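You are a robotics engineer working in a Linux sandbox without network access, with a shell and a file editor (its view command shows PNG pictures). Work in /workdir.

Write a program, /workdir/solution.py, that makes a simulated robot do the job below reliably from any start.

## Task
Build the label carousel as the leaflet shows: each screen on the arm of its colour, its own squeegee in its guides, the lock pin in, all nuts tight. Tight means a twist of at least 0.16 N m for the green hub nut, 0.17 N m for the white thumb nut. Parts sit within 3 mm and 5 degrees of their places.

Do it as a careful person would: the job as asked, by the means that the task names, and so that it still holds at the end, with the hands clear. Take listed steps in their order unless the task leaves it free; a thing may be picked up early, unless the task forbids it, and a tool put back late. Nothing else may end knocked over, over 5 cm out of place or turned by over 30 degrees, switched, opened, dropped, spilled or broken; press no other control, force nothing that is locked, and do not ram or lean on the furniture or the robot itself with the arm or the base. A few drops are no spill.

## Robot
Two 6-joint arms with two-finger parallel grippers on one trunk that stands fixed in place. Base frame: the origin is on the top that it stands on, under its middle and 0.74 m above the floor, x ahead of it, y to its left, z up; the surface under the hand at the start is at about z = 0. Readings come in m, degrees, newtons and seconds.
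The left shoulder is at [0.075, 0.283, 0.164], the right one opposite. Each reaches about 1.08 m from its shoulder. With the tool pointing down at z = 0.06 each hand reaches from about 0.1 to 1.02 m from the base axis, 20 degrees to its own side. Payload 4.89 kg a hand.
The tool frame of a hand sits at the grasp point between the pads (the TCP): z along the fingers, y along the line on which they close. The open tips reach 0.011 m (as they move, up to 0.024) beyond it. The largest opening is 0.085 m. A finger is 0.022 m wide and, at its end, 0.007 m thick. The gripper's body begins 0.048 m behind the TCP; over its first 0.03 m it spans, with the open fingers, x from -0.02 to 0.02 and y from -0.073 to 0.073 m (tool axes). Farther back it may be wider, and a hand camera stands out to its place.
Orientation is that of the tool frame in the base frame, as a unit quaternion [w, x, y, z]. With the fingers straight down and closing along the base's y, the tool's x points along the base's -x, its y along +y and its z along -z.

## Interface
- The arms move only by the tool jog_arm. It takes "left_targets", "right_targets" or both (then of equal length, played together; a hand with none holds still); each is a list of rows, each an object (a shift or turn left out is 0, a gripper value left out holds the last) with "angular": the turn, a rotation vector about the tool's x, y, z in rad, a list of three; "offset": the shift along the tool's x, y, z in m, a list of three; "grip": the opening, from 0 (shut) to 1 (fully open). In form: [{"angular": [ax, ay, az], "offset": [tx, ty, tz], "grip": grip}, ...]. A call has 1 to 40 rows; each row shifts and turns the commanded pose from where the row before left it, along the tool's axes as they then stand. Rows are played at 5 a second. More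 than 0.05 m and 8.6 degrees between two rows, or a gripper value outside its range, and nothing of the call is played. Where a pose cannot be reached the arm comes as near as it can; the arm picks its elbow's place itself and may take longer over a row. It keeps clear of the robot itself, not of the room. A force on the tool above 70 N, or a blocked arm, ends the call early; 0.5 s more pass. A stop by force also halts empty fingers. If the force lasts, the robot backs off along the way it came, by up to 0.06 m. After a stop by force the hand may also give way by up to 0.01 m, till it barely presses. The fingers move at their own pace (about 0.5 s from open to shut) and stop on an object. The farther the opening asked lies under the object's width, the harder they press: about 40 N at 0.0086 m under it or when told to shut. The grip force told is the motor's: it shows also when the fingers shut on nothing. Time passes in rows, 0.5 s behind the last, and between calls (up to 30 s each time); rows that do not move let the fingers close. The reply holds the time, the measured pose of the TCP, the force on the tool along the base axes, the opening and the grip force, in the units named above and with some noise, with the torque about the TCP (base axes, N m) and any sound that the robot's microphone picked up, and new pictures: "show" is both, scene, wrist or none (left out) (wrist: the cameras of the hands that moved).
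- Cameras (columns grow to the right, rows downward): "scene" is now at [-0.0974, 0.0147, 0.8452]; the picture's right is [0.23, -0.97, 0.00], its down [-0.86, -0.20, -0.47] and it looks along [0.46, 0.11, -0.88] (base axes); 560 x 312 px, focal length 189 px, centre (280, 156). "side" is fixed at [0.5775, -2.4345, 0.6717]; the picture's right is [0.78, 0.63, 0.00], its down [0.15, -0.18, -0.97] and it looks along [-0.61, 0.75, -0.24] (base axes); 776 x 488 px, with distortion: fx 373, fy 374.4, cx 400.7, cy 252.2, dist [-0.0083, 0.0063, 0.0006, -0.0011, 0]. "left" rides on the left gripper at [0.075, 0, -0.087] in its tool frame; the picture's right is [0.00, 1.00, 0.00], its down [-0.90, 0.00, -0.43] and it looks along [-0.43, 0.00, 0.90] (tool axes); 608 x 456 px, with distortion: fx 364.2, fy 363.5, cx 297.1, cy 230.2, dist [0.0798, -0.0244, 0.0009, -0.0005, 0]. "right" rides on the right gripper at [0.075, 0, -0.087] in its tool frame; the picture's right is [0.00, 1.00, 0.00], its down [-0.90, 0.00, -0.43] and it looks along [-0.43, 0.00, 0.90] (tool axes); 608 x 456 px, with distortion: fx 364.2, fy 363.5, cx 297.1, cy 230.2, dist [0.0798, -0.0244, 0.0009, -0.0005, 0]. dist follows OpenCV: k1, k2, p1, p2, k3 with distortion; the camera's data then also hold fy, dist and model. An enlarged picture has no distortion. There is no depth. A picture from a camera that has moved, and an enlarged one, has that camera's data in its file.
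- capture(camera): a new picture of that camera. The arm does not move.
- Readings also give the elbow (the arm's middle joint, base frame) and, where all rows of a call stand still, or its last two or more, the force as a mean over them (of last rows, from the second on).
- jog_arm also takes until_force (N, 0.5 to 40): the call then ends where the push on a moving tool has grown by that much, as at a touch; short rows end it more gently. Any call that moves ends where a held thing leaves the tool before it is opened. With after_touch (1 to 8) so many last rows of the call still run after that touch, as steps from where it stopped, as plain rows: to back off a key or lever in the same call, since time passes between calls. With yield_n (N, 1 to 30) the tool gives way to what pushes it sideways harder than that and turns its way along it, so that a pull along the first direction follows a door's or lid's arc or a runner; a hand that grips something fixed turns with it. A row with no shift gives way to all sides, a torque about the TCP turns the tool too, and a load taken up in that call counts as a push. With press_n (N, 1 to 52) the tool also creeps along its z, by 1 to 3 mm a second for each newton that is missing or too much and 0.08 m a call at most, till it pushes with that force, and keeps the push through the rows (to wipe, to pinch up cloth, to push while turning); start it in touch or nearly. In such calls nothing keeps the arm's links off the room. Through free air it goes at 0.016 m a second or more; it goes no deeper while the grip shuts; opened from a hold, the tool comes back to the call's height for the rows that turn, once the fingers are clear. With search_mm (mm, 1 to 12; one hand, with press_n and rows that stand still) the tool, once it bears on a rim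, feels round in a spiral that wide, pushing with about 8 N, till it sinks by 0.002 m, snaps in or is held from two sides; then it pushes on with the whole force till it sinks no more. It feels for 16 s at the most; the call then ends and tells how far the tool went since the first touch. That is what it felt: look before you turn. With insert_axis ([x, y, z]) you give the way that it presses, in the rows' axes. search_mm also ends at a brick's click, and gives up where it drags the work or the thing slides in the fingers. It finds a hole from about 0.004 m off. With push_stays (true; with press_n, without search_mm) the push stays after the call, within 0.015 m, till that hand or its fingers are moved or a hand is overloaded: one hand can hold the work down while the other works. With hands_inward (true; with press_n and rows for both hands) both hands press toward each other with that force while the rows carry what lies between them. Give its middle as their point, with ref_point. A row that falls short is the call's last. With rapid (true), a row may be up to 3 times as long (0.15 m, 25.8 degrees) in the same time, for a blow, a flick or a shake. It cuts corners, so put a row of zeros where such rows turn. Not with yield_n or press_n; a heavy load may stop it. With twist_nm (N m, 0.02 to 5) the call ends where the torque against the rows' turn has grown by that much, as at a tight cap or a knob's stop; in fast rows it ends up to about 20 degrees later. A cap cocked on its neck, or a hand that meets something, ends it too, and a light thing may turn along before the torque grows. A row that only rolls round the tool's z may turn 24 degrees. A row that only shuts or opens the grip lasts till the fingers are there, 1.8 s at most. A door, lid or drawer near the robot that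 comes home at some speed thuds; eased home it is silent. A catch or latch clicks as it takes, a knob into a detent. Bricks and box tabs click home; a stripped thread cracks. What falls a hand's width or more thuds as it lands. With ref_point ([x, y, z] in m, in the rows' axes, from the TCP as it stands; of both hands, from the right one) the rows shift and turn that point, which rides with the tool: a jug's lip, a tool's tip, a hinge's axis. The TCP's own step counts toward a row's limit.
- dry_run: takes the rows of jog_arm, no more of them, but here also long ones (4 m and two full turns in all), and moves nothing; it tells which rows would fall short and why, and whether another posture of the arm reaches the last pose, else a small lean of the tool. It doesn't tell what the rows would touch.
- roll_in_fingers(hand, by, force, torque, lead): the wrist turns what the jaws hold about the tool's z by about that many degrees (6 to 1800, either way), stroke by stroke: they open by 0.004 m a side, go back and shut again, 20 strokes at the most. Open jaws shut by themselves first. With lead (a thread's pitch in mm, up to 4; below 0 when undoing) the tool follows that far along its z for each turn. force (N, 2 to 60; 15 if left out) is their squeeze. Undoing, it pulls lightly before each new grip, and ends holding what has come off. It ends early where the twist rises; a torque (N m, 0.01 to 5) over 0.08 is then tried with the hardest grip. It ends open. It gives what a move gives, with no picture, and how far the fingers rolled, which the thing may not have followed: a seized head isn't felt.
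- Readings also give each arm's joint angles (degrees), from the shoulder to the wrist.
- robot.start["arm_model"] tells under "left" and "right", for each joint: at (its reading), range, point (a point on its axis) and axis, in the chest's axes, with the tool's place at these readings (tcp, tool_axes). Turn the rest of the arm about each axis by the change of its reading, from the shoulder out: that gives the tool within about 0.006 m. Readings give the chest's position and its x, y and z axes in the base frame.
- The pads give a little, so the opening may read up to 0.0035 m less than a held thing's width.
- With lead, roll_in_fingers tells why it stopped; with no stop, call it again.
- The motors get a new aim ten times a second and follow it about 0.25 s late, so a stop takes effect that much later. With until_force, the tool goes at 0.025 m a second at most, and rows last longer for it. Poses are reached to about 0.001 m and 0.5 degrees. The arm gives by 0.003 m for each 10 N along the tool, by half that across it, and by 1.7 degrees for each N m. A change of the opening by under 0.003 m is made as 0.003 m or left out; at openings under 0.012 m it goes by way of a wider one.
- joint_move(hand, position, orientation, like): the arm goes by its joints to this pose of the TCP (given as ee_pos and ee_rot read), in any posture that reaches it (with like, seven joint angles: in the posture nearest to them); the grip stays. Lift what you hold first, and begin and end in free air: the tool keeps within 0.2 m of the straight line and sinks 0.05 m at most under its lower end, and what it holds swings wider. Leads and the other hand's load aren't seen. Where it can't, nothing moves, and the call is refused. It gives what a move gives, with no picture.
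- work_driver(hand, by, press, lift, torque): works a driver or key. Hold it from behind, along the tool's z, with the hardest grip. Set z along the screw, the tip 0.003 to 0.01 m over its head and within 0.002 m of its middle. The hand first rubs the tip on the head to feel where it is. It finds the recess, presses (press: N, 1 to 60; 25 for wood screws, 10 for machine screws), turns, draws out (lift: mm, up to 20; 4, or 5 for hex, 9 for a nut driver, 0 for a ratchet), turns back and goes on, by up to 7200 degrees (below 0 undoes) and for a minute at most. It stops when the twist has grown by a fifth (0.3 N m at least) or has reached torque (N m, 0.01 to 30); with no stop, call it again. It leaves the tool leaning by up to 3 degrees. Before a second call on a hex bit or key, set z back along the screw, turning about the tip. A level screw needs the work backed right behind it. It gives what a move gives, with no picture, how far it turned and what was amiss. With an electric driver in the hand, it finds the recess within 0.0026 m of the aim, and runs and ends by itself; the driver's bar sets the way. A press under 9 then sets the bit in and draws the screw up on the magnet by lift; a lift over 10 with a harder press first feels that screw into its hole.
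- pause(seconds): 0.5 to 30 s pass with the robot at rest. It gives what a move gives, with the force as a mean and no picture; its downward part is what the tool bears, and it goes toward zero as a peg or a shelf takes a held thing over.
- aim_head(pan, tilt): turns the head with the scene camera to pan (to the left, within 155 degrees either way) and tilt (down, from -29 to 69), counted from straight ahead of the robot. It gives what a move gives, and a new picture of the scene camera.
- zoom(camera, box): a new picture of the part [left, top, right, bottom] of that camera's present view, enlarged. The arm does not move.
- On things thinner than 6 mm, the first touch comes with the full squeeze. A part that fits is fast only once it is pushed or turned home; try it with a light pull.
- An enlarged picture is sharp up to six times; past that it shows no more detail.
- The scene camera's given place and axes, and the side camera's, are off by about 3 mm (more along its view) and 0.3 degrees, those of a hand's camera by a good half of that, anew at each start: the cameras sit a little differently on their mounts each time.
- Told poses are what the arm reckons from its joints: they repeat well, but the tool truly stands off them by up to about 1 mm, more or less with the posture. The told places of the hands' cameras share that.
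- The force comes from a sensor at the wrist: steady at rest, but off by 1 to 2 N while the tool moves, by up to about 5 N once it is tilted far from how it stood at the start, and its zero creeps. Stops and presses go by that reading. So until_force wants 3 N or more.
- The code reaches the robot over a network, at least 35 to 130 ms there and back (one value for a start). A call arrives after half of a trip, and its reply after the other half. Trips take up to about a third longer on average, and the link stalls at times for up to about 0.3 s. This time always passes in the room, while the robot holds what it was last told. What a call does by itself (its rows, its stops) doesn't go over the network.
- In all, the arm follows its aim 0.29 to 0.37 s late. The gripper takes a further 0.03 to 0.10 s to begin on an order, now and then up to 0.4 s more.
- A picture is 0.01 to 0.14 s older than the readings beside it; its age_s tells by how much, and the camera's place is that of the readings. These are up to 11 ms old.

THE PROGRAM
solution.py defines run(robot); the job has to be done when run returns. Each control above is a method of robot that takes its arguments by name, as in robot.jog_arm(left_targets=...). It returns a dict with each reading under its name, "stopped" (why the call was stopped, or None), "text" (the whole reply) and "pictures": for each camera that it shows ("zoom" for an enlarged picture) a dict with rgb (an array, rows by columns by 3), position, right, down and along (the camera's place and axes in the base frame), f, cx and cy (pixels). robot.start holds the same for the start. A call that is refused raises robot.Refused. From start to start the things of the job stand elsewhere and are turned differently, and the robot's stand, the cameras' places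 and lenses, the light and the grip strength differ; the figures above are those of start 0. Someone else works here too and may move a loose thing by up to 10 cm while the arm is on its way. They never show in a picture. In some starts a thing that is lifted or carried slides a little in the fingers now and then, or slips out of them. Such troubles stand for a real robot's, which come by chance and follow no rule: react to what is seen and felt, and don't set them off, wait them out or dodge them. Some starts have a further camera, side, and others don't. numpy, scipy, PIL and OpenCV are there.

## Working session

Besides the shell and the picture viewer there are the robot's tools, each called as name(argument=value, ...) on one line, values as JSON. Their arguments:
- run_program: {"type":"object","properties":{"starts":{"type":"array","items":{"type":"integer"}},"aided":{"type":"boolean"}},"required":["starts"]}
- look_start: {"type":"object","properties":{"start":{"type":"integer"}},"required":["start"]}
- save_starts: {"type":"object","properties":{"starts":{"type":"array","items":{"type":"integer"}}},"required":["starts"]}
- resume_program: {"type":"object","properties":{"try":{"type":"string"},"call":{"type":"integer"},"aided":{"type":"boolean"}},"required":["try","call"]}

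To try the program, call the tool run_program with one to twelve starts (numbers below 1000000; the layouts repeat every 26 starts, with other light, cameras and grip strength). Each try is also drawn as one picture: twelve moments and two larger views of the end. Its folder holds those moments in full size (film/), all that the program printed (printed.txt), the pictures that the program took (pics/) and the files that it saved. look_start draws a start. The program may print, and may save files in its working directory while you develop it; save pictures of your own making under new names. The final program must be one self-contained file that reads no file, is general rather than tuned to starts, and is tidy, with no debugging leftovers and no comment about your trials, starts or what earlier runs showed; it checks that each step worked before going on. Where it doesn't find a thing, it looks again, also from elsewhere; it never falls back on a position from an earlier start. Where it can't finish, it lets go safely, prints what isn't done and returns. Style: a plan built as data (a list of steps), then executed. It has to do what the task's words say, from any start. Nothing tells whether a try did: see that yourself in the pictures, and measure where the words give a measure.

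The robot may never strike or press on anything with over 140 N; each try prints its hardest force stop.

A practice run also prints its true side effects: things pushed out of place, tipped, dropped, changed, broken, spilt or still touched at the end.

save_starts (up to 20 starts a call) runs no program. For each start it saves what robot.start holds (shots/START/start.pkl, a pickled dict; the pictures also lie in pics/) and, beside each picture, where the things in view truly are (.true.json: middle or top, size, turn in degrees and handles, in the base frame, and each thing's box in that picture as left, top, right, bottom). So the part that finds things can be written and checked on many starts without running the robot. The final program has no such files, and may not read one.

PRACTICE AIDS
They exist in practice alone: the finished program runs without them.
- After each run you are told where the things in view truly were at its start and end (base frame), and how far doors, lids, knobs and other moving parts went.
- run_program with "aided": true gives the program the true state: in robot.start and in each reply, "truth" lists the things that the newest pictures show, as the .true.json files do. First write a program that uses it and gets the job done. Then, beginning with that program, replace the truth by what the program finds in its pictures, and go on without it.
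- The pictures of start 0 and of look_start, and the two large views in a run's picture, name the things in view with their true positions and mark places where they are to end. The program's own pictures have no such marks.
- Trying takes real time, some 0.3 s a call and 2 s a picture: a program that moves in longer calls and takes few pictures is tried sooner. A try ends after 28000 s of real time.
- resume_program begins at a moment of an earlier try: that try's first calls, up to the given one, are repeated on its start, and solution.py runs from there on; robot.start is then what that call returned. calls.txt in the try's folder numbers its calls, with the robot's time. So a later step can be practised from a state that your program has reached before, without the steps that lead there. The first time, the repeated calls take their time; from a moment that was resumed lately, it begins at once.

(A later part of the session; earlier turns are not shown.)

View /tmp/m.png

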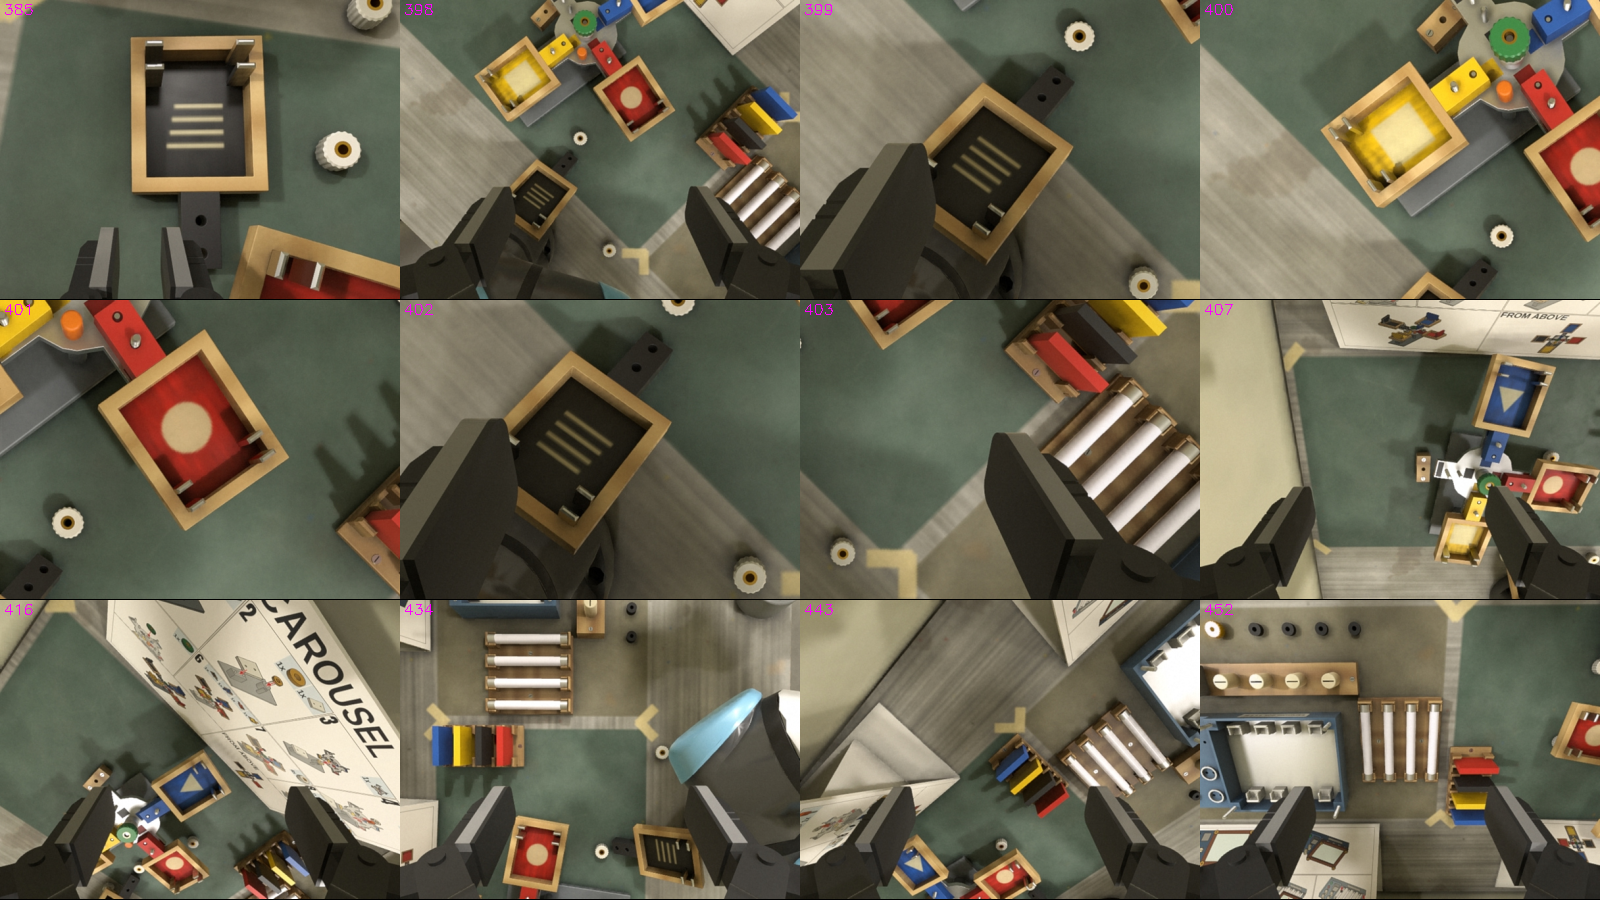

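```bash
cd /workdir && cat src/30_vision.py src/35_find.py
```

```text
# ---------------------------------------------------------------- measuring by edges

class View:
    """A picture without distortion and the pose of the camera that took it."""

    def __init__(self, picture, mount=np.eye(4)):
        self.rgb, self.f = picture["rgb"], picture["f"]
        self.centre = np.array([picture["cx"], picture["cy"]], float)
        self.size = np.array(self.rgb.shape[1::-1])
        self.told = shift(*picture["position"])
        axes = np.c_[picture["right"], picture["down"], picture["along"]]
        self.told[:3, :3] = Rotation.from_matrix(axes).as_matrix()
        self.pose = self.told @ mount
        self.tone = cv2.GaussianBlur(np.sqrt(self.rgb.astype(np.float32) / 255 + 0.02), (0, 0), 0.8)
        self.blockers = []

    @property
    def eye(self):
        return self.pose[:3, 3]

    def project(self, points):
        """Pixels and depths of points."""
        local = apply(inverse(self.pose), points)
        depth = np.maximum(local[..., 2], 1e-3)
        return local[..., :2] / depth[..., None] * self.f + self.centre, depth

    def sample(self, image, pixels):
        pixels = pixels.astype(np.float32)
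        return cv2.remap(image, pixels[..., 0], pixels[..., 1], cv2.INTER_LINEAR,
                         borderMode=cv2.BORDER_REPLICATE)

    def sees(self, points, others=(), border=4):
        """Which points are in the picture and hidden by none of the (shape, pose) others."""
        pixels, _ = self.project(points)
        seen = ((pixels > border) & (pixels < self.size - 1 - border)).all(-1)
        for shape, pose in (*self.blockers, *others):
            if seen.any():
                back = inverse(pose)
                seen[seen] = ~shape.hides(apply(back, self.eye), apply(back, points[seen]))
        return seen


Matches = namedtuple("Matches", "points normals gaps weights trust whole pixel")


def match_edges(view, shape, pose, reach, others=()):
    """Look across each visible edge of the shape, up to reach, for the edge in the picture.

    Each match says how far (gaps) a model point is from the found edge, along a normal.
    """
    rows = shape.edges(apply(inverse(pose), view.eye))
    points, tangents = apply(pose, rows[:, :3]), rows[:, 3:6] @ pose[:3, :3].T
    rays = unit(points - view.eye)
    normals = np.cross(rays, tangents)
    keep = (norm(normals) > 0.25) & view.sees(points, others)
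    if keep.sum() < 8:
        return None
    points, normals, rays = points[keep], unit(normals[keep]), rays[keep]
    pixel = float(np.median(view.project(points)[1])) / view.f
    step = max(0.5 * pixel, reach / 25)
    count = int(np.ceil(max(reach, 2 * pixel) / step))
    across = np.arange(-count - 2, count + 3) * step
    along = np.cross(normals, rays) * max(pixel, 0.25 * MM)
    profile = sum(view.sample(view.tone, view.project(
        (points + k * along)[:, None] + across[:, None] * normals[:, None])[0]) for k in (-1, 0, 1)) / 3
    slope = norm(profile[:, 2:] - profile[:, :-2]) * pixel / (2 * step)
    left, middle, right = slope[:, :-2], slope[:, 1:-1], slope[:, 2:]
    places = across[2:-2]
    merit = np.where((middle >= left) & (middle > right), np.sqrt(middle), 0)
    best = (merit * np.exp(-(places / (count * step)) ** 2)).argmax(1)
    left, middle, right, merit = (a[np.arange(len(best)), best] for a in (left, middle, right, merit))
    bend = np.minimum(left - 2 * middle + right, -1e-9)
    gaps = places[best] + step * np.clip(0.5 * (left - right) / bend, -0.5, 0.5)
    weights = np.clip((merit ** 2 - 0.004) / 0.016, 0, 1)
    return Matches(points, normals, gaps, weights, rows[keep, 6], rows[:, 6].sum(), pixel)


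def inliers(matches, width):
    """Robust weights: one for a match that fits, zero beyond the width."""
    width = max(width, 1.5 * matches.pixel)
    return matches.weights * np.clip(1 - (matches.gaps / width) ** 2, 0, 1) ** 2


def leverage(matches, frame):
    """How the gaps close under a small twist of the given frame."""
    arms = np.cross(matches.points - frame[:3, 3], matches.normals)
    return np.c_[matches.normals @ frame[:3, :3], arms @ frame[:3, :3]]


# How much of a shape's edges the pictures confirm: of those in sight (score), in all (count), of its outline (share).
Fit = namedtuple("Fit", "pose score count share")
STANDING = np.array([10 * MM, 10 * MM, 0.3 * MM, 0.15 * DEG, 0.15 * DEG, 15 * DEG])  # how far a pose may be off


def narrowing(reach):
    """Search widths for the rounds of a fit."""
    return np.geomspace(reach, 0.5 * MM, 8)


def add_evidence(normal, matches, jacobian, reach):
    """Add a picture's matches to the normal equations, kept as one wide matrix."""
    weights = inliers(matches, 1.5 * reach) * matches.trust / max(0.7 * MM, 2 * matches.pixel) ** 2
    normal += (jacobian * weights[:, None]).T @ np.c_[jacobian, matches.gaps]


def agreement(views, shape, pose, others=()):
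    found = [m for m in (match_edges(view, shape, pose, MM, others) for view in views) if m]
    if not found:
        return Fit(pose, 0.0, 0.0, 0.0)
    count = sum(inliers(m, max(0.8 * MM, 2 * m.pixel)) @ m.trust for m in found)
    return Fit(pose, count / sum(m.trust.sum() for m in found), count, count / sum(m.whole for m in found))


def fit(views, shape, pose, reach=3 * MM, spread=STANDING, frame=None, others=()):
    """Move a shape until its edges meet those in the pictures; it may twist by about spread in the frame."""
    frame = shift(*apply(pose, shape.middle)) if frame is None else frame
    within, moved = inverse(frame) @ pose, np.zeros(6)
    for width in narrowing(reach):
        normal = np.c_[np.diag(spread ** -2), -moved * spread ** -2]
        for view in views:
            matches = match_edges(view, shape, frame @ twist(moved) @ within, width, others)
            if matches:
                add_evidence(normal, matches, leverage(matches, frame @ twist(moved)), width)
        moved += np.linalg.solve(normal[:, :6], normal[:, 6])
    return agreement(views, shape, frame @ twist(moved) @ within, others)


def best_fit(views, shape, pose, spread=STANDING, frame=None, others=()):
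    """Fit a shape from its supposed pose and, while the match is poor, from poses round that."""
    frame = shift(*apply(pose, shape.middle)) if frame is None else frame
    best = fit(views, shape, pose, 2.5 * MM, spread, frame, others)
    steps = np.r_[[4 * MM] * 3, [min(3.5 * MM / shape.radius, 12 * DEG)] * 3]
    for times, axis in itertools.product((1, -1, 2, -2, 3, -3), range(6)):
        if best.score > 0.8:
            break
        if abs(times) * steps[axis] < 2.5 * spread[axis]:
            start = frame @ twist(np.eye(6)[axis] * times * steps) @ inverse(frame) @ pose
            found = fit(views, shape, start, 2.5 * MM, spread, frame, others)
            if found.score > best.score + 0.02 and found.count > best.count:
                best = found
    return best


def calibrate(views, shape, pose):
    """From views of one standing thing, find how the camera truly sits on its mount."""
    alone = [best_fit([view], shape, pose, np.r_[STANDING[:2], 3 * MM, STANDING[3:]]) for view in views]
    rows = [np.c_[-view.told[:3, :3], np.eye(3, 2), (found.pose - pose)[:3, 3]] * found.score ** 4
            for view, found in zip(views, alone)]
    rows = np.vstack([*rows, 0.05 * np.eye(5, 6)])
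    guess = np.linalg.lstsq(rows[:, :5], rows[:, 5], rcond=None)[0]  # the shifts of the camera and of the thing
    pose = shift(*guess[3:]) @ pose
    spread, moved = np.r_[[2 * MM] * 3, [0.25 * DEG] * 3, STANDING], np.r_[guess[:3], np.zeros(9)]
    for width in np.repeat(narrowing(3 * MM), 2):
        normal = np.c_[np.diag(spread ** -2), -moved * spread ** -2]
        frame = pose @ twist(moved[6:])
        for view in views:
            view.pose = view.told @ twist(moved[:6])
            matches = match_edges(view, shape, frame, width)
            if matches:
                add_evidence(normal, matches, np.c_[-leverage(matches, view.pose), leverage(matches, frame)], width)
        moved += np.linalg.solve(normal[:, :12], normal[:, 12])
    return twist(moved[:6]), agreement(views, shape, pose @ twist(moved[6:]))


# ---------------------------------------------------------------- finding things

# For each colour: log(red / green), log(blue / green) and log(brightness), then how far each may be off.
PALETTE = {"white": (0.02, -0.1, 5.2, 0.15, 0.18, 0.5), "metal": (0.02, -0.16, 4.6, 0.15, 0.2, 0.6),
           "slate": (-0.03, -0.04, 4.3, 0.15, 0.22, 0.6), "black": (0.03, -0.1, 3.65, 0.17, 0.22, 0.5),
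           "yellow": (0.19, -1.3, 4.55, 0.16, 0.7, 0.5), "red": (0.95, -0.2, 4.1, 0.4, 0.25, 0.5),
           "blue": (-0.37, 0.42, 4.25, 0.25, 0.27, 0.5), "green": (-0.55, -0.5, 4.1, 0.3, 0.3, 0.5),
           "orange": (0.53, -0.8, 4.3, 0.2, 0.5, 0.5), "wood": (0.2, -0.42, 4.7, 0.15, 0.22, 0.5),
           "brass": (0.22, -0.95, 4.3, 0.2, 0.65, 1.0), "dark": (0.2, -0.5, 3.2, 0.6, 0.9, 1.1),
           "amber": (0.32, -0.8, 4.5, 0.09, 0.3, 0.6)}


def tints(samples):
    """The colour of picture samples (..., samples, 3) in the terms of the palette."""
    red, green, blue = np.moveaxis(np.log(np.median(samples, -2) + 8.0), -1, 0)
    return np.stack([red - green, blue - green, (red + green + blue) / 3], -1)


def colour_error(view, shape, pose, others=(), unseen=np.inf):
    """How unlike the shape's colours the picture is, whatever the light; up to 1 is a match."""
    seen, shown = {}, shape.solids if lean_of(pose) < 30 * DEG else shape.bodies  # the marks are on top
    for colour in shape.paint.keys() & {solid.colour for solid in shown}:
        points = apply(pose, shape.paint[colour])
        points = points[view.sees(points, others)]
        if len(points) > 3:
            seen[colour] = tints(view.sample(view.rgb, view.project(points[None])[0])[0])
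    if shape.solids[0].colour not in seen:
        return unseen
    expected = np.array([PALETTE[colour] for colour in seen])
    errors = np.array(list(seen.values())) - expected[:, :3]
    errors[:, 2] -= np.average(errors[:, 2], weights=expected[:, 5] ** -2)
    return float(np.abs(errors / expected[:, 3:]).max())


def hue_errors(view, shape, poses):
    """How unlike the shape's first colour the picture is, for each of many poses."""
    colour = shape.solids[0].colour
    points, expected = shape.paint[colour], np.array(PALETTE[colour])
    points = points[::len(points) // 15 + 1] @ poses[:, :3, :3].transpose(0, 2, 1) + poses[:, None, :3, 3]
    return np.abs((tints(view.sample(view.rgb, view.project(points)[0])) - expected[:3]) / expected[3:])[:, :2].max(1)


def edge_field(view, corner, size, cell, level):
    """The picture laid on a level plane, as edge directions (doubled angles) of about unit strength."""
    plane = np.array([[cell, 0, corner[0]], [0, cell, corner[1]], [0, 0, level], [0, 0, 1]])
    lens = np.array([[view.f, 0, view.centre[0]], [0, view.f, view.centre[1]], [0, 0, 1]])
    warp = lens @ (inverse(view.pose) @ plane)[:3]
    pixel = (view.eye[2] - level) / view.f
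    tone = cv2.GaussianBlur(view.tone, (0, 0), max(0.3, 0.5 * cell / pixel))
    laid = cv2.warpPerspective(tone, warp, size, flags=cv2.INTER_LINEAR | cv2.WARP_INVERSE_MAP,
                               borderValue=(np.nan,) * 3)
    slope = np.nan_to_num(cv2.Sobel(laid, -1, 1, 0, scale=1 / 8) + 1j * cv2.Sobel(laid, -1, 0, 1, scale=1 / 8))
    return ((slope ** 2).sum(-1) / ((np.abs(slope) ** 2).sum(-1) + 0.02 ** 2)).astype(np.complex64)


def candidates(view, shape, rest, low, high, count):
    """The poses between low and high in which the resting shape's outline and colour show best."""
    rows = shape.edges(apply(inverse(rest.pose), 50 * UP))
    points, tangents = apply(rest.pose, rows[:, :3]), rows[:, 3:6] @ rest.pose[:3, :3].T
    keep = np.abs(points[:, 2] - rest.level) < 7.5 * MM
    middle = complex(*apply(rest.pose, shape.middle)[:2])
    places = points[keep, :2] @ [1, 1j] - middle
    normals = -(tangents[keep, :2] @ [1, 1j]) ** 2 * np.sqrt(rows[keep, 6])
    extent = np.abs(places).max()
    cell = np.clip(extent / 16, 0.9 * MM, 2.6 * MM)
    corner = low - extent
    size = [fft.next_fast_len(int(length / cell) + 2) for length in high - low + 2 * extent]
    spectrum = fft.fft2(edge_field(view, corner, size, cell, rest.level))
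    turns = int(2 * np.pi * extent / (1.7 * cell) / rest.symmetry) if rest.symmetry else 1
    peaks = []
    for yaw in np.arange(turns) * 2 * np.pi / turns / max(rest.symmetry, 1):
        turned = places * np.exp(1j * yaw) / cell
        template = np.zeros(size[::-1], np.complex64)
        np.add.at(template, (np.rint(turned.imag).astype(int), np.rint(turned.real).astype(int)),
                  normals * np.exp(2j * yaw) / np.abs(normals).sum())
        scores = np.ascontiguousarray(fft.ifft2(spectrum * fft.fft2(template).conj()).real)
        ys, xs = np.nonzero((scores > 0.2) & (scores == cv2.dilate(scores, np.ones((7, 7)))))
        peaks += [(scores[y, x], complex(*corner) + complex(x, y) * cell, yaw) for y, x in zip(ys, xs)]
    peaks = sorted((peak for peak in peaks if low[0] <= peak[1].real <= high[0] and low[1] <= peak[1].imag <= high[1]),
                   key=lambda peak: -peak[0])[:3000]
    if not peaks:
        return []
    centred = shift(-middle.real, -middle.imag) @ rest.pose
    poses = np.array([flat(place.real, place.imag, yaw) @ centred for _, place, yaw in peaks])
    best = []
    for i in np.argsort(0.15 * np.maximum(hue_errors(view, shape, poses), 0.8) - [peak[0] for peak in peaks]):
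        if len(best) < count and all(abs(peaks[i][1] - peaks[k][1]) > 0.5 * extent
                                     or abs(wrap(peaks[i][2] - peaks[k][2])) > 40 * DEG for k in best):
            best.append(i)
    return poses[best]


def likeness(view, colour):
    """How like a colour each pixel is, from zero to one."""
    expected = np.array(PALETTE[colour])
    off = tints(cv2.GaussianBlur(view.rgb, (0, 0), 1.5)[..., None, :]) - expected[:3]
    errors = norm((off / expected[3:])[..., :2]) ** 2
    if colour == "black":  # it is less green than the mat, and darker than grey things
        errors += (off[..., :2].sum(-1) / 0.14) ** 2 + (np.maximum(off[..., 2] - 0.2, 0) / 0.6) ** 2
    return np.exp(-errors).astype(np.float32)


def standing_out(view, image, half, poses, offset):
    """For each pose of a box, how much more the image shows just inside the box's outline than just outside."""
    signs = np.array([np.roll([0, a, b], axis) for axis in range(3) for a in (-1, 1) for b in (-1, 1)])
    tangents = (signs == 0) * half
    sights = (view.eye - poses[:, None, :3, 3]) @ poses[:, :3, :3] - signs * half
    across = np.cross(tangents, unit(sights))
    lengths = norm(across) * (((sights * signs) > 0).sum(-1) == 1)
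    outward = unit(across * (across * signs).sum(-1, keepdims=True)) * offset
    points = np.hstack([signs * half + t * tangents + side * outward for side in (-1, 1) for t in (-0.7, 0, 0.7)])
    pixels = view.project(points @ poses[:, :3, :3].transpose(0, 2, 1) + poses[:, None, :3, 3])[0]
    shown = view.sample(image, pixels).reshape(-1, 2, 3, 12).mean(2)
    return ((shown[:, 0] - shown[:, 1]) * lengths).sum(1) / lengths.sum(1)


def tumble(views, half, colour, place, random, count=2000):
    """Poses near a place in which a box of a colour stands out in all the views, bred from random ones."""
    images = [likeness(view, colour) for view in views]
    points = random.uniform([-0.15, -0.15, 0], [0.15, 0.15, 0.12], (15 * count, 1, 3)) + place * [1, 1, 0]
    shown = np.prod([view.sample(image, view.project(points)[0]) + 0.05 for view, image in zip(views, images)],
                    axis=0, dtype=float)
    poses = np.tile(np.eye(4), (count, 1, 1))
    poses[:, :3, 3] = random.choice(points[:, 0], count, p=shown[:, 0] / shown.sum())
    poses[:, :3, :3] = Rotation.from_quat(random.normal(size=(count, 4))).as_matrix()
    for offset in np.geomspace(5 * MM, 1.5 * MM, 6):
        blurred = [(view, cv2.GaussianBlur(image, (0, 0), 0.6 * offset * view.f / norm(view.eye - place)))
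                   for view, image in zip(views, images)]
        merits = np.full(len(poses), -1.0)
        for _ in range(25):
            tried = poses.copy()
            tried[:, :3, 3] += random.normal(0, 0.6 * offset, (len(poses), 3))
            turned = Rotation.from_rotvec(random.normal(0, offset / half.max(), (len(poses), 3)))
            tried[:, :3, :3] = poses[:, :3, :3] @ turned.as_matrix()
            scores = np.mean([standing_out(view, image, half, tried, offset) for view, image in blurred], axis=0)
            poses[scores > merits], merits = tried[scores > merits], np.maximum(scores, merits)
        betters = ((norm(poses[:, None, :3, 3] - poses[:, :3, 3]) < 0.03) & (merits > merits[:, None])).sum(1)
        poses = poses[np.argsort(-merits / (1 + betters) ** 0.3)[:len(poses) // 2]]  # no one place takes them all
    return poses


def blade_shows(views, shape, pose, others):
    """How well the pictures bear out that a squeegee's blade is on the side where a pose has it."""
    points, total = apply(pose, BLADE), 0.0
    for view in views:
        alike = view.sample(likeness(view, "amber"), view.project(points[None])[0])[0]
        total += np.mean((alike - 0.3) * view.sees(points, [(shape, pose), *others]))
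    return total
```

```bash
cd /workdir && cat src/70_job.py src/90_plan.py
```

```text
# ---------------------------------------------------------------- making way for the carousel

PLAY = 2 * DEG  # so far the locked rotor can turn either way


def level(pose):
    return flat(pose[0, 3], pose[1, 3], yaw_of(pose), pose[2, 3])


def slid(before, after):
    """The level motion from one pose to another."""
    return flat(*after[:2, 3], yaw_of(after)) @ inverse(flat(*before[:2, 3], yaw_of(before)))


def usual_grasp(grasp):
    return grasp.cost < SPARE


def upright_grasp(grasp):
    return usual_grasp(grasp) and grasp.tool[2, 2] < -0.999


def suiting(step):
    """The test for a grasp with which a step's part can be mounted."""
    return upright_grasp if step.thread else usual_grasp


class Site(Carrier):
    """Knows where the parts belong, and keeps the way there free."""

    def __init__(self, robot, plan):
        super().__init__(robot, Counter(step.part for step in plan if step.part))
        self.plan = [step for step in plan if step.part and step.host]
        self.next_site = None  # where the base is about to go

    def part(self, name):
        return next(part for part in self.parts if part.name == name)

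    def loose(self):
        return [part for part in self.parts if not part.step]

    def mounted(self):
        return [part for part in self.parts if part.step]

    def remaining(self):
        return [step for step in self.plan if not any(step is part.step for part in self.parts)]

    def target(self, step):
        """Where a step's part belongs, by what is known of the part that it goes on."""
        host = next((part for part in self.mounted() if part.name == step.host), self.part("base"))
        pose, seat = host.pose if self.next_site is None else self.next_site, inverse(host.step.seat) @ step.seat
        x, y, _ = apply(pose, seat[:3, 3] * [1, 1, 0.5])
        return flat(x, y, yaw_of(pose @ seat), step.seat[2, 3])

    def goals(self, step):
        """The poses in which a step's part may be let go."""
        return [raised(self.target(step), step.short) @ spin for spin in turns(KINDS[step.part].symmetry)]

    def ghosts(self):
        """The parts that are still to be mounted, where they will be."""
        if not self.mounted():
            return []
        base = [] if self.next_site is None else [(BASE.shape, self.next_site)]
        return base + [(KINDS[step.part].shape, self.target(step)) for step in self.remaining()]

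    # ---- moving loose parts out of the way

    def move_away(self, part):
        """Lay a loose part down where it is in nobody's way and can be taken for its own step."""
        step = next(step for step in self.remaining() if step.part == part.name)
        self.set_aside(part, self.goals(step), suiting(step), self.ghosts())

    def uncover(self, part):
        """Where a loose part cannot be taken for its neighbours, move one of those away."""
        if self.takings(part, self.things(part)):
            return
        others = [other for other in self.loose() if other is not part and not other.racked]
        for other in sorted(others, key=lambda other: distances([(other.shape, other.pose)], part.middle))[:4]:
            if self.takings(part, self.things(part, other)) and self.takings(other, self.things(other)):
                return self.move_away(other)

    def make_room(self, step):
        """Move away the loose parts that could no longer be taken after a step."""
        ghost = [(KINDS[step.part].shape, self.target(step))]
        for part in self.loose():
            if part.name != step.part and not part.racked and distances(ghost, part.middle) < 0.2:
                staying = self.things(*self.loose())
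                if not self.takings(part, staying + ghost) and self.takings(part, staying):
                    self.uncover(part)
                    self.move_away(part)

    # ---- where the base should stand

    def leeway(self, site):
        """How far the finished carousel keeps from what is fixed, with its base at a site."""
        parts = [(BASE.shape, site)] + [(KINDS[step.part].shape, site @ step.seat) for step in self.plan]
        points = np.vstack([apply(pose, shape.skin(16 * MM)) for shape, pose in parts if shape.radius > 0.035])
        return distances(self.surroundings() + self.fixtures(), points).min()

    def hardship(self, site):
        """How awkward the worst step is with the base at a site; infinite if the carousel cannot be built."""
        built, worst = self.fixtures() + [(BASE.shape, site)], 0.0 if self.leeway(site) > 4 * MM else np.inf
        for step in itertools.takewhile(lambda _: worst < np.inf, self.plan):
            kind, seat = KINDS[step.part], site @ step.seat
            options = list(filter(suiting(step), grasps(kind.shape, kind.rests[0])))
            ways = self.usable(options, [raised(seat, step.short) @ spin for spin in turns(kind.symmetry)], built)
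            worst = max(worst, min((way[0] for way in ways), default=np.inf))
            built.append((kind.shape, seat))
        return worst

    def better_site(self, base):
        """A near site with room to spare, of those to which the base trails when it is drawn by its block."""
        pivot, middle = shift(-0.15), shift(*BASE.shape.middle)
        sites = [level(base.pose) @ pivot @ turn("z", swing * DEG) @ shift(ahead) @ inverse(pivot)
                 for swing in range(-30, 31, 5) for ahead in np.arange(-0.12, 0.22, 0.03)]
        sites = sorted((site for site in sites if self.leeway(site) > 18 * MM),
                       key=lambda site: apart(site @ middle, base.pose @ middle))[:10]
        costs = [self.hardship(site) + 0.05 * rank for rank, site in enumerate(sites)]
        if min(costs, default=np.inf) == np.inf:
            raise Trouble("there is no site with room for the carousel")
        return sites[int(np.argmin(costs))]

    def drag(self, base, site):
        """Slide the base over the bench by its block, after clearing its way."""
        self.next_site = site
        track = [(base.shape, pose) for pose in line(base.pose, site, 10 * MM)]
        for part in self.loose():
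            if distances(track, part.skin).min() < 12 * MM:
                self.uncover(part)
                self.move_away(part)
        self.next_site = None
        way = self.direct(base, [site], usual_grasp)
        if way is None:
            raise Trouble("the base cannot be reached")
        self.seize(way)
        way.arm.feel(site @ inverse(way.arm.load_pose), 4 * MM, 40)
        self.let_go(way.arm)
        self.remeasure(way.arm, base)

    # ---- keeping track of the carousel

    def follow(self, part, pose):
        """Take the carousel along with the base or the rotor, which has been seen at a pose."""
        motion, locked = slid(part.pose, pose), any(other.name == "lock pin" for other in self.mounted())
        together = part.name == "base" or (locked and abs(yaw_of(motion)) > 2 * PLAY)
        under = motion if together else shift(*(pose - part.pose)[:2, 3])
        for other in self.mounted():
            other.pose = (under if other.name in ("base", "platen", "lock pin") else motion) @ other.pose

    def find_carousel(self):
        """Look from high above for the carousel, by its large parts."""
        base, keys = self.part("base"), [part for part in self.mounted() if part.shape.radius > 0.07]
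        above = (aimed(base.pose[:3, 3], 0.5, heading * DEG, 20 * DEG) for heading in range(-135, 181, 45))
        self.adrift = True
        try:
            for view in self.overlook(above):
                for key in sorted(keys, key=lambda part: -part.step.seat[2, 3]):
                    rest, middle = on_ledge(key.rest, key.step.seat[2, 3]), key.middle[:2]
                    for pose in candidates(view, key.shape, rest, middle - 0.15, middle + 0.15, 4):
                        found = fit([view], key.shape, slid(key.pose, pose) @ key.pose, spread=TUMBLED)
                        if abs(yaw_of(slid(key.pose, found.pose))) < 60 * DEG and convincing(view, key.shape, found):
                            return self.follow(key, found.pose)
        finally:
            self.adrift = False


# ---------------------------------------------------------------- putting parts on the carousel

HOVER = 12 * MM  # a part waits this far above the first thing that it can touch
STROKES, LOOSE = 10, 0.9 * MM  # so many strokes at most run a nut down to this far above its seat
EASING = 100 * DEG  # a nut that is turned back this far no longer clamps
SEATED = np.array([3 * MM, 3 * MM, 0.5 * MM, 0.8 * DEG, 0.8 * DEG, 4 * DEG])
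PLACED = np.array([3 * MM, 3 * MM, 4 * MM, 2 * DEG, 2 * DEG, 5 * DEG])


def wall_grasps(screen):
    return [grasp for grasp in grasps(screen.shape, screen.rest) if abs(grasp.tool[1, 3] * grasp.tool[1, 1]) > 0.035]


def round_about(part, heading):
    """Poses of the tool from which its camera looks at a part, beginning at a heading."""
    return (aimed(part.middle, 0.25, heading + k * 70 * DEG, 12 * DEG) for k in range(5))


class Job(Site):
    """The skills that the plan's steps name."""

    def __init__(self, robot, plan):
        super().__init__(robot, plan)
        self.eased = set()  # the nuts that have been loosened for a while

    # ---- what all mounting has in common

    def astray(self, step):
        """The parts that an earlier try has left on a step's seat."""
        middle = apply(self.target(step), KINDS[step.part].shape.middle)
        return [part for part in self.at_hand(step) if norm(part.middle - middle) < 0.03]

    def check_seat(self, step):
        """A part that went missing over its seat may have fallen into place."""
        part = Part(step.part, raised(self.target(step), step.entry / 2 if step.thread else step.short))
        lost = step.part in self.missing() and self.last_seen is not None
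        if lost and norm((part.middle - self.last_seen)[:2]) < 0.06:
            for view in itertools.islice(self.overlook(round_about(part, 0), part.outline), 2):
                found = best_fit([view], part.shape, part.pose, PLACED, others=self.things())
                if convincing(view, part.shape, found, self.things()):
                    return self.parts.append(Part(step.part, found.pose))

    def fetch(self, step):
        """Get a step's part into a hand, with a grasp that will also do for mounting it; tell which arm."""
        for arm in self.arms:
            if arm.load and arm.offers > 0:
                self.check_hold(arm)
                return arm
        self.empty_hands(self.ghosts())
        self.check_seat(step)
        self.search(step)
        self.make_room(step)
        for _ in range(6):
            parts = self.astray(step) or self.at_hand(step)
            way = cheapest(filter(None, (self.direct(part, self.goals(step), suiting(step)) for part in parts)))
            if way:
                self.note("way", way)
                if step.thread and self.astray(step):
                    self.unscrew(way, step.thread[0])
                else:
                    self.take(way)
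                way.arm.offers = 2
                return way.arm
            part = max(parts, key=lambda part: bool(self.takings(part, self.things(part))))
            self.uncover(part)
            self.move_away(part)
        raise Trouble(f"the {step.part} cannot be brought to its place")

    def measure_host(self, host, views, seat):
        found = best_fit(views, host.shape, host.pose, SEATED, shift(*seat), self.things(host))
        self.note("host", found, host, views)
        if found.score < (0.45 if host.name == "base" else 0.6):  # the base's grey edges are faint
            self.find_carousel()
            raise Trouble(f"the {host.name} is not where it was")
        if host.shape not in SCREENS:  # these have play of their own
            self.follow(host, found.pose)
        host.pose = found.pose

    def line_up(self, arm, step):
        """Hover over the seat, measure the host and the load, and tell the tool's pose when the part is home."""
        part, host, goal = arm.load, self.part(step.host), self.place_for(arm, self.goals(step), self.things())
        arm.offers = 0 if goal is None else arm.offers - 1
        if goal is None:
            raise Trouble(f"the {part.name} cannot be mounted as it is held")
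        spin = inverse(raised(self.target(step), step.short)) @ goal
        hover = raised(self.target(step) @ spin @ inverse(arm.load_pose), step.entry + HOVER)
        seat = apply(goal, part.shape.middle * [0.4, 1, 0])
        outlook, views = self.outlook(arm, hover, host, seat), []
        self.travel(arm, outlook)
        self.check_hold(arm)
        if apart(outlook, hover) > MM:
            views.append(arm.look(around(seat, 0.06)))
            views[0].blockers.append((part.shape, arm.pose @ arm.load_pose))
            arm.glide(hover)
            self.check_hold(arm)
        views.append(arm.look(np.vstack([around(seat, 0.03), apply(arm.pose @ arm.load_pose, part.shape.surround)])))
        if not self.measure_load(arm, views[-1]):
            arm.offers = 0
            raise Trouble(f"the {part.name} has slid too far in the fingers")
        self.measure_host(host, views, seat)
        home = self.target(step) @ spin @ inverse(arm.load_pose)
        arm.settle(raised(home, step.entry + 3 * MM))
        return home

    def lower(self, arm, home, aim, enough):
        """Lower the load toward a height over home; where it catches higher than enough, let it find its way."""
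        for coaxing in ({"yield_n": 2}, {"search_mm": 3}, {"yield_n": 2}, None):
            arm.feel(raised(arm.pose, home[2, 3] + aim - arm.pose[2, 3]), 3 * MM, 5)
            self.note("lower", arm, home)
            self.check_hold(arm)
            if arm.pose[2, 3] - home[2, 3] < enough:
                return
            if coaxing:
                arm.press(8, [{}] * 3, **coaxing)
        arm.glide(raised(arm.pose, ABOVE), 10 * MM)
        raise Trouble(f"the {arm.load.name} does not go down")

    def choose(self, part, options, poses):
        """The best arm and grasp for a part on the carousel at one of some poses, and the tool's pose for that."""
        choices = self.usable(options, poses, self.things(part))
        if not choices:
            raise Trouble(f"the {part.name} cannot be reached")
        _, arm, grasp, pose = min(choices, key=lambda choice: choice[0] + 0.5 * self.parked(choice[1]))
        return arm, grasp, pose @ grasp.tool

    def push_home(self, part, step):
        """Press a part into its seat with the tips of the shut fingers; tell which arm did it."""
        tips = Grasp(shift(z=part.shape.high[2] + tip_reach(0)) @ POINTING_DOWN, 0)
        seated = raised(level(part.pose), step.seat[2, 3] - part.pose[2, 3])
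        arm, _, tool = self.choose(part, [tips], [seated @ spin for spin in turns(0)])
        self.spread(arm, 0)
        self.travel(arm, raised(tool, 18 * MM))
        arm.feel(tool, 3 * MM, 5)
        for force in (15, 30, 40, 50):
< truncated lines 303-320 >
..."
        opening, askew = arm.grasp.width + 2 * GAP, untwist(arm.load_pose @ arm.grasp.tool)
        nut, height = arm.load, (arm.pose @ arm.load_pose - seat)[2, 3]
        arm.load, askew = None, norm(askew[:2]) > 1.5 * MM or norm(askew[3:5]) > 2.5 * DEG
        for stroke in range(STROKES):
            wanted = 0.0 if askew and stroke == 0 else (height - LOOSE) / pitch * 2 * np.pi
            angle = np.clip(wanted, 0, self.free_turn(arm, opening)[1])
            stopped = arm.spin(angle, pitch, twist_nm=0.12)
            self.note("spin", angle / DEG, stopped, arm.moment, arm.force)
            height -= pitch * angle / (2 * np.pi)
            arm.grip(opening)
            over = shift(*seat[:3, 3] + (height + arm.grasp.tool[2, 3]) * UP)
            if lean_of(arm.pose @ POINTING_DOWN) > DEG:
                arm.glide(over @ turn("z", yaw_of(arm.pose) + np.pi) @ POINTING_DOWN, 5 * MM)
            back, on = self.free_turn(arm, opening)
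            done = stopped or height < LOOSE + 0.1 * pitch or stroke == STROKES - 1
            arm.spin((back + on) / 2 if done else back)
            arm.glide(over @ turn("z", yaw_of(arm.pose) + np.pi) @ POINTING_DOWN)
            if done:
                return
            arm.grip(arm.grasp.width - 6 * MM)
            if not arm.holds():
                arm.grip(arm.opening + 2 * GAP)
                arm.glide(raised(arm.pose, ABOVE), 20 * MM)
                self.lose(nut, "is not on its stud")

    def tighten(self, arm, pitch, torque):
        """Roll the nut between the open fingers until it resists with the torque, and rise; tell whether it did."""
        stops = (arm.roll(720, lead=pitch / MM, torque=torque)["stopped"] or "" for _ in range(4))
        tight = any("torque asked" in stop for stop in stops)
        arm.glide(raised(arm.pose, ABOVE), 20 * MM)
        return tight

    def unscrew(self, way, pitch):
        """Take a nut off its stud again."""
        self.seize(way)
        arm, width = way.arm, way.grasp.width
        for _ in range(3):
            arm.roll(-1800, lead=-pitch / MM, torque=0.5)
            if arm.opening < width + 2 * MM:  # the fingers stay shut on what has come off
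                arm.grip(width - 10 * MM)
                arm.glide(raised(arm.pose, ABOVE), 15 * MM)
                return self.check_hold(arm)
        self.let_go(arm)
        raise Trouble(f"the {way.part.name} does not come off its stud")

    def confirm(self, arm, part, step):
        """Look at a part that has been let go, and count it as mounted if it is in its place."""
        target, others, body, seen = self.target(step), self.things(part), part.shape.solids[0].centre, False
        part.pose = supposed = raised(part.pose, target[2, 3] - part.pose[2, 3])
        elsewhere = self.overlook(round_about(part, yaw_of(arm.pose)), part.outline)
        for view in itertools.chain([arm.look(part.outline)], itertools.islice(elsewhere, 2)):
            found = best_fit([view], part.shape, supposed, PLACED, others=others)
            self.note("placed", found, part, view, target)
            if found.score > 0.6 and found.count > 20:
                seen, part.pose, off = True, found.pose, apply(found.pose, body) - apply(target, body)
                if norm(off[:2]) < 4.5 * MM and abs(off[2]) < 3 * MM and lean_of(found.pose) < 6.5 * DEG:
                    part.pose, part.step = raised(found.pose, -off[2]), step
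                    return
        if not seen:
            self.lose(part, "is not on the carousel")
        raise Trouble(f"the {part.name} does not sit in its place")

    # ---- taking the play out of the carousel

    def bearing(self, *parts):
        """Look from above how some parts lie, and tell how the rotor is turned, which the thumb nuts show."""
        nuts, base = [part for part in self.parts if part.name == "thumb nut"], self.part("base").pose
        above = [level(base) @ turn("z", heading * DEG) @ aimed([0.23 * distance, 0, 0.08], distance, 0, 20 * DEG)
                 for distance in (0.45, 0.35) for heading in (45, -45, 135, -135, 0, 90, -90, 180)]
        for view in self.overlook(above, np.vstack([part.outline for part in (*parts, *nuts)])):
            seen = []
            for part in parts:
                found = best_fit([view], part.shape, part.pose, others=self.things(part))
                if convincing(view, part.shape, found, self.things(part), expected=True):
                    part.pose = found.pose
                    seen.append(part)
            for nut in nuts:
                found = best_fit([view], RIM, nut.pose, others=self.things(nut))
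                if found.score > 0.55 and found.share > 0.4:
                    nut.pose = found.pose
                    seen.append(nut)
            if set(parts) <= set(seen) and len(seen) >= len(parts) + 3:
                seats, places = np.transpose([(complex(*nut.step.seat[:2, 3]), complex(*nut.pose[:2, 3]))
                                              for nut in seen[len(parts):]])
                return np.angle(np.vdot(seats - seats.mean(), places))
        raise Trouble(f"the {parts[0].name} is not to be seen")

    def skew(self, screen):
        """By what angle a screen is off its arm."""
        rotor = self.bearing(screen)
        return wrap(yaw_of(screen.pose) - yaw_of(screen.step.seat) - rotor)

    def straddle(self, part, options, poses):
        """Bring open fingers round a part on the carousel; tell the arm and its grasp."""
        arm, grasp, tool = self.choose(part, options, poses)
        self.spread(arm, grasp.width + 2 * GAP)
        self.travel(arm, raised(tool, 45 * MM))
        found = best_fit([arm.look(part.outline)], part.shape, part.pose, others=self.things(part))
        if found.score > 0.6:
            tool, part.pose = slid(part.pose, found.pose) @ tool, found.pose
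        arm.glide(raised(tool, 25 * MM))
        if arm.feel(tool, 5 * MM, 5):
            arm.glide(raised(tool, ABOVE), 20 * MM)
            raise Trouble(f"the fingers do not get round the {part.name}")
        return arm, grasp

    def straddle_nut(self, nut):
        options = list(filter(upright_grasp, grasps(nut.shape, nut.rest)))
        return self.straddle(nut, options, alike(level(nut.pose), nut.rest))

    def ease(self, nut):
        arm, grasp = self.straddle_nut(nut)
        self.eased.add(nut)
        back, on = self.free_turn(arm, arm.opening)
        ahead = np.clip(back + EASING, 0, on)
        arm.spin(ahead)
        arm.grip(grasp.width - 10 * MM)
        arm.spin(max(back - ahead, -EASING), nut.step.thread[0])
        arm.grip(grasp.width + 2 * GAP)
        arm.glide(raised(arm.pose, ABOVE), 20 * MM)

    def swing(self, screen, angle, pivot):
        """Take a screen by a side wall, and turn it about the point of its arm that lies so far out."""
        poses = [raised(screen.pose, 2 * MM) @ shift(x) for x in (-0.01, 0, 0.012)]
        arm, grasp = self.straddle(screen, wall_grasps(screen), poses)
        arm.grip(grasp.width - 6 * MM)
        motion = screen.pose @ shift(pivot) @ turn("z", angle) @ shift(-pivot) @ inverse(screen.pose)
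        arm.feel(motion @ arm.pose, MM, 12)
        screen.pose = motion @ screen.pose
        arm.grip(grasp.width + 2 * GAP)
        arm.glide(raised(arm.pose, ABOVE), 20 * MM)

    # ---- the skills

    def get_ready(self, step):
        """Find the way about the room, check both cameras and look for the base."""
        left = self.arms[1]
        left.chain.low[0] = min(left.joints[0], 0) - 3 * DEG  # further out, its shoulder might meet the base's spindle
        if self.room is None:
            self.find_room()
        for arm in self.arms:
            if arm.mount is None:
                self.calibrate(arm)
        self.find_leaflet()
        self.survey(0.44, ["base"])
        left.chain.low[0] = -left.chain.high[0]

    def set_up(self, step):
        """Leave the base where it stands or, if the carousel cannot be built there, slide it a little."""
        self.next_site = None
        self.empty_hands(self.ghosts())
        self.search(step)
        base = self.part("base")
        base.step = step
        if self.hardship(level(base.pose)) == np.inf:
            self.drag(base, self.better_site(base))
            if self.hardship(level(base.pose)) == np.inf:
                raise Trouble("there is not yet room round the base")

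    def slide_on(self, step):
        arm = self.fetch(step)
        part, home = arm.load, self.line_up(arm, step)
        self.lower(arm, home, step.short or -2 * MM, step.short + 1.8 * MM)
        self.let_go(arm)
        self.confirm(arm, part, step)

    def lock(self, step):
        """Put the pin through the rotor, draw the rotor round by it until it is over the tube, and press it in."""
        self.check_seat(step)
        started = any(lean_of(pin.pose) < 15 * DEG for pin in self.astray(step))
        if not started or self.failures % 3 == 0:
            arm, rotor, base = self.fetch(step), self.part("rotor"), self.part("base")
            pin, home = arm.load, self.line_up(arm, step)
            self.lower(arm, home, 12 * MM, 14 * MM)
            swing = level(rotor.pose) @ turn("z", yaw_of(base.pose) - yaw_of(rotor.pose)) @ inverse(level(rotor.pose))
            arm.glide(shift(*(swing @ home - home)[:3, 3]) @ arm.pose, MM)
            rotor.pose = swing @ rotor.pose
            self.lower(arm, home, step.short, 8.3 * MM)
            self.let_go(arm)
            pin.pose[:2, 3] = self.target(step)[:2, 3]
        pin = self.astray(step)[0]
        self.confirm(self.push_home(pin, step), pin, step)

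    def screw_on(self, step):
        """Start a nut on its stud, run it down and tighten it."""
        arm, (pitch, torque) = self.fetch(step), step.thread
        nut, home = arm.load, self.line_up(arm, step)
        self.lower(arm, home, step.entry - 7 * MM, step.entry - 3.5 * MM)
        nut.pose = seat = self.target(step)
        self.run_down(arm, seat, pitch)
        tight = self.tighten(arm, pitch, torque)
        self.confirm(arm, nut, step)
        if not tight:
            nut.step = None
            raise Trouble(f"the {nut.name} does not become tight")
        host = self.part(step.host)
        host.pose = seat @ inverse(step.seat) @ host.step.seat  # the nut has drawn it level

    def review(self, step):
        """A part that merely lies in its seat may have been shaken out: look at it and, if need be, put it back."""
        for earlier in self.remaining():
            if earlier.part == step.host:
                return earlier.skill(self, earlier)
        part = self.part(step.host)
        earlier, part.step = part.step, None
        self.confirm(min(self.arms, key=self.parked), part, earlier)

    def straighten(self, step):
        """A screen has play on its dowels: if its nut has dragged it round, ease that, swing it back and tighten."""
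        screen = self.part(step.host)
        nut = next(part for part in self.mounted() if part.step.host == step.host)
        for _ in range(4 if self.failures < 3 else 0):
            skew = self.skew(screen)
            if abs(skew) < (0.6 if nut in self.eased else 1.1) * DEG:
                break
            if nut in self.eased:
                self.swing(screen, -1.2 * skew, 50 * MM)
            else:
                self.ease(nut)
        if nut in self.eased:
            if not self.tighten(self.straddle_nut(nut)[0], *nut.step.thread):
                raise Trouble(f"the {nut.name} does not become tight")
            self.eased.remove(nut)

    def centre(self, step):
        """The rotor has play on the lock pin: swing it, by a screen, until it stands in line with the base."""
        screens = [self.part(f"{colour} screen") for colour in COLOURS]
        screen = min(screens, key=lambda screen: min(
            (way[0] for way in self.usable(wall_grasps(screen), [screen.pose], self.things(screen))), default=np.inf))
        for _ in range(3 if self.failures < 3 else 0):
            rotor = self.bearing(screen, self.part("base"))
            angle = wrap(yaw_of(self.part("base").pose) - rotor)
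            self.note("centre", angle / DEG)
            if abs(angle) < 0.5 * DEG:
                break
            self.swing(screen, np.clip(angle, -PLAY, PLAY), 0.0)

    def withdraw(self, step):
        """Leave nothing in the hands, and take both arms away."""
        self.empty_hands([])
        for arm in sorted(self.arms, key=self.parked):
            self.park(arm)

    def attempt(self, step):
        """Carry out a step, and try it again where it goes wrong; tell whether it is done."""
        for self.failures in range(TRIES):
            try:
                step.skill(self, step)
                return True
            except (Trouble, self.arms[0].robot.Refused) as trouble:
                print(f"{describe(step)}: {trouble}")
        return False

    def note(self, *a):
        pass
# ---------------------------------------------------------------- the plan

# The skill, the part, the part that it goes on, its seat in the base's frame, how far above the seat
# it first meets something, how far above the seat it is let go, and a nut's pitch and twist.
Step = namedtuple("Step", "skill part host seat entry short thread", defaults=(None, None, np.eye(4), 0.0, 0.0, None))


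def on_arm(colour, x, z):
    return turn("z", COLOURS.index(colour) * np.pi / 2) @ shift(x * MM, 0, z * MM)


PLAN = [
    Step(Job.get_ready),
    Step(Job.set_up, "base"),
    Step(Job.slide_on, "bearing ring", "base", shift(z=46 * MM), 48.5 * MM),
    Step(Job.slide_on, "platen", "base", shift(128 * MM, 0, 46 * MM), 10 * MM),
    Step(Job.slide_on, "rotor", "base", shift(z=54 * MM), 40.5 * MM),
    Step(Job.slide_on, "collar", "rotor", shift(z=74 * MM), 20.5 * MM),
    Step(Job.lock, "lock pin", "rotor", shift(LOCK * MM, LOCK * MM, 62 * MM), 19 * MM, 6 * MM),
    Step(Job.screw_on, "hub nut", "rotor", shift(z=82.5 * MM), 12 * MM, thread=(1.25 * MM, 0.24)),
    Step(Job.review, host="platen"),
    *(Step(Job.slide_on, f"{colour} screen", "rotor", on_arm(colour, 0, 62), 26 * MM) for colour in COLOURS),
    *(Step(Job.screw_on, "thumb nut", f"{colour} screen", on_arm(colour, 60, 78), 10 * MM, thread=(MM, 0.25))
      for colour in COLOURS),
    *(Step(Job.straighten, host=f"{colour} screen") for colour in COLOURS),
    *(Step(Job.slide_on, f"{colour} squeegee", f"{colour} screen", on_arm(colour, 160.5, 64), 26 * MM, MM)
      for colour in COLOURS),
    Step(Job.centre),
]
LAST = Step(Job.withdraw)
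TRIES = 12


def describe(step):
    words = [step.skill.__name__.replace("_", " "), step.part, step.host and f"({step.host})"]
    return " ".join(filter(None, words))


def run(robot):
    job = Job(robot, PLAN)
    undone = list(itertools.dropwhile(job.attempt, PLAN))
    if not job.attempt(LAST):
        undone.append(LAST)
    print("Not done: " + "; ".join(map(describe, undone)) if undone else "The carousel is built.")
```

```bash
cd /workdir && for r in runs/0{21,24,25,33,43,51}_start*; do echo "$(basename $r): $(grep PRINT $r/log.txt | grep -v 'did not get where' | sed 's/ t[0-9]* c[0-9]*\] PRINT [a-z ]*\(([a-z ]*)\)\?: the / /' | head -4 | tr '\n' ';' | cut -c1-190)"; done; cat dev/inj.py; cat dev/x.py
```

```text
021_start53: [278 red screen is not in the fingers;[681 yellow squeegee does not go down;[703 yellow squeegee does not sit in its place;[734 yellow squeegee does not sit in its place;
021_start71: [39 left camera cannot be checked on the rack;[54 left camera cannot be checked on the rack;[69 left camera cannot be checked on the rack;[84 left camera cannot be checked on the rack;
021_start84: [257 lock pin is not in the fingers;[384 red screen is not in the fingers;[400 red screen is not in the fingers;[416 red screen is not in the fingers;
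021_start89: [285 red screen is not where it was;[294 red screen is not where it was;[303 red screen is not where it was;[312 red screen is not where it was;
024_start115: 
024_start32: [426 blue screen is not in the fingers;
024_start39: [136 base is not where it was;[176 base is not where it was;[196 base is not where it was;[216 base is not where it was;
024_start43: 
024_start55: [187 lock pin cannot be reached;
024_start74: 
025_start44: [875 t1852 c85] PRINT redo 7 True;
025_start65: [730 yellow screen is not yet in line with its arm;[775 yellow screen is not yet in line with its arm;[820 yellow screen is not yet in line with its arm;[865 yellow screen is not yet in line
025_start69: [340 t593 c52] PRINT slide on yellow screen (rotor): there is no room for the hand;[340 t593 c52] PRINT slide on yellow screen (rotor): there is no room for the hand;[340 t593 c52] PRINT sli
025_start72: [825 red screen is not yet in line with its arm;[876 red screen is not yet in line with its arm;[927 red screen is not yet in line with its arm;[972 red screen is not yet in line with its ar
025_start77: [700 t1275 c98] PRINT FAILED 15 thumb nut;
025_start97: [325 yellow screen is not free to be taken;[414 black screen is not in the fingers;[423 black screen is not where it was;[432 black screen is not where it was;
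033_start132: 
033_start135: [227 lock pin is not in the fingers;[349 yellow screen is not in the fingers;
033_start137: [325 red screen is not in the fingers;
033_start147: [131 platen is not in the fingers;
033_start149: [361 red screen is not in the fingers;[398 blue screen is not in the fingers;[477 black screen is not in the fingers;[482 black screen cannot be reached;
033_start155: [89 bearing ring is not in the fingers;[104 bearing ring is not in the fingers;[417 blue screen is not in the fingers;[432 blue screen is not in the fingers;
043_start156: [304 yellow screen does not go down;[405 black screen is not free to be taken;[421 black screen is not free to be taken;[436 black screen is not free to be taken;
043_start157: 
043_start160: [192 lock pin does not go down;
043_start164: [177 collar is not in the fingers;[219 lock pin is not where it was;[357 yellow screen is not in the fingers;[422 blue screen is not in the fingers;
043_start165: [321 red screen is not in the fingers;
043_start168: [150 collar is not in the fingers;
043_start170: 
043_start171: [908 blue screen is not to be seen;
043_start172: 
043_start177: [299 yellow screen is not free to be taken;[391 blue screen is not in the fingers;[451 thumb nut is not in the fingers;
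043_start179: [605 thumb nut is not on the carousel;[948 thumb nut is not to be seen;
043_start180: 
051_start184: [99 bearing ring is not in the fingers;
051_start185: [833 black screen is not where it was;
051_start187: [215 lock pin is not in the fingers;
051_start188: [97 black screen is not where it was;[344 bearing ring is not in the fingers;[814 collar is not to be seen;[1138 collar is not to be seen;
051_start192: [282 hub nut is not in the fingers;
051_start193: [354 blue screen is not in the fingers;
051_start195: [327 red screen is not where it was;
051_start200: [553 thumb nut is not in the fingers;
051_start201: [394 black screen is not in the fingers;[412 black screen is not where it was;[430 black screen is not where it was;[448 black screen is not where it was;
051_start202: 
051_start204: 
051_start207: 
# practice only: drop parts on purpose to exercise the recovery
RNG=np.random.default_rng(int(time.time()*1000)%100000); DROPS=Counter()
CHANCE=dict(ring=0.3,platen=0.2,rotor=0.5,collar=0.3,pin=0.3,nut=0.5,screen=0.15,squeegee=0.5)
def drop(arm):
    DROPS[arm.load.name]+=1; log('INJECT',arm.load.name,P(arm.pose@arm.load_pose))
    arm.grip(arm.grasp.width+12*MM); arm.rest(); arm.grip(arm.grasp.width-10*MM); raise Trouble('injected drop')
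_take=Carrier.take
def take(self,way):
    _take(self,way); name=way.part.name
    if DROPS[name]<(3 if name=='thumb nut' else 1) and RNG.random()<CHANCE[name.split()[-1]]:
        way.arm.glide(backed(way.arm.pose,-0.008,way.grasp.slant)@turn('y',RNG.uniform(-0.15,0.15))@turn('x',RNG.uniform(-0.05,0.05))); drop(way.arm)
Carrier.take=take
def run(robot):
    robot,job=resumed(robot,179,'043_start179/state_15.pkl',605)
    nut=next(p for p in job.loose() if p.name=='thumb nut'); nut.pose=job.target(PLAN[16])
    try: job.lose(nut,'gone')
    except Trouble: pass
    robot.cap=(605+330,1387+900)
    steps(job,16,16)
```

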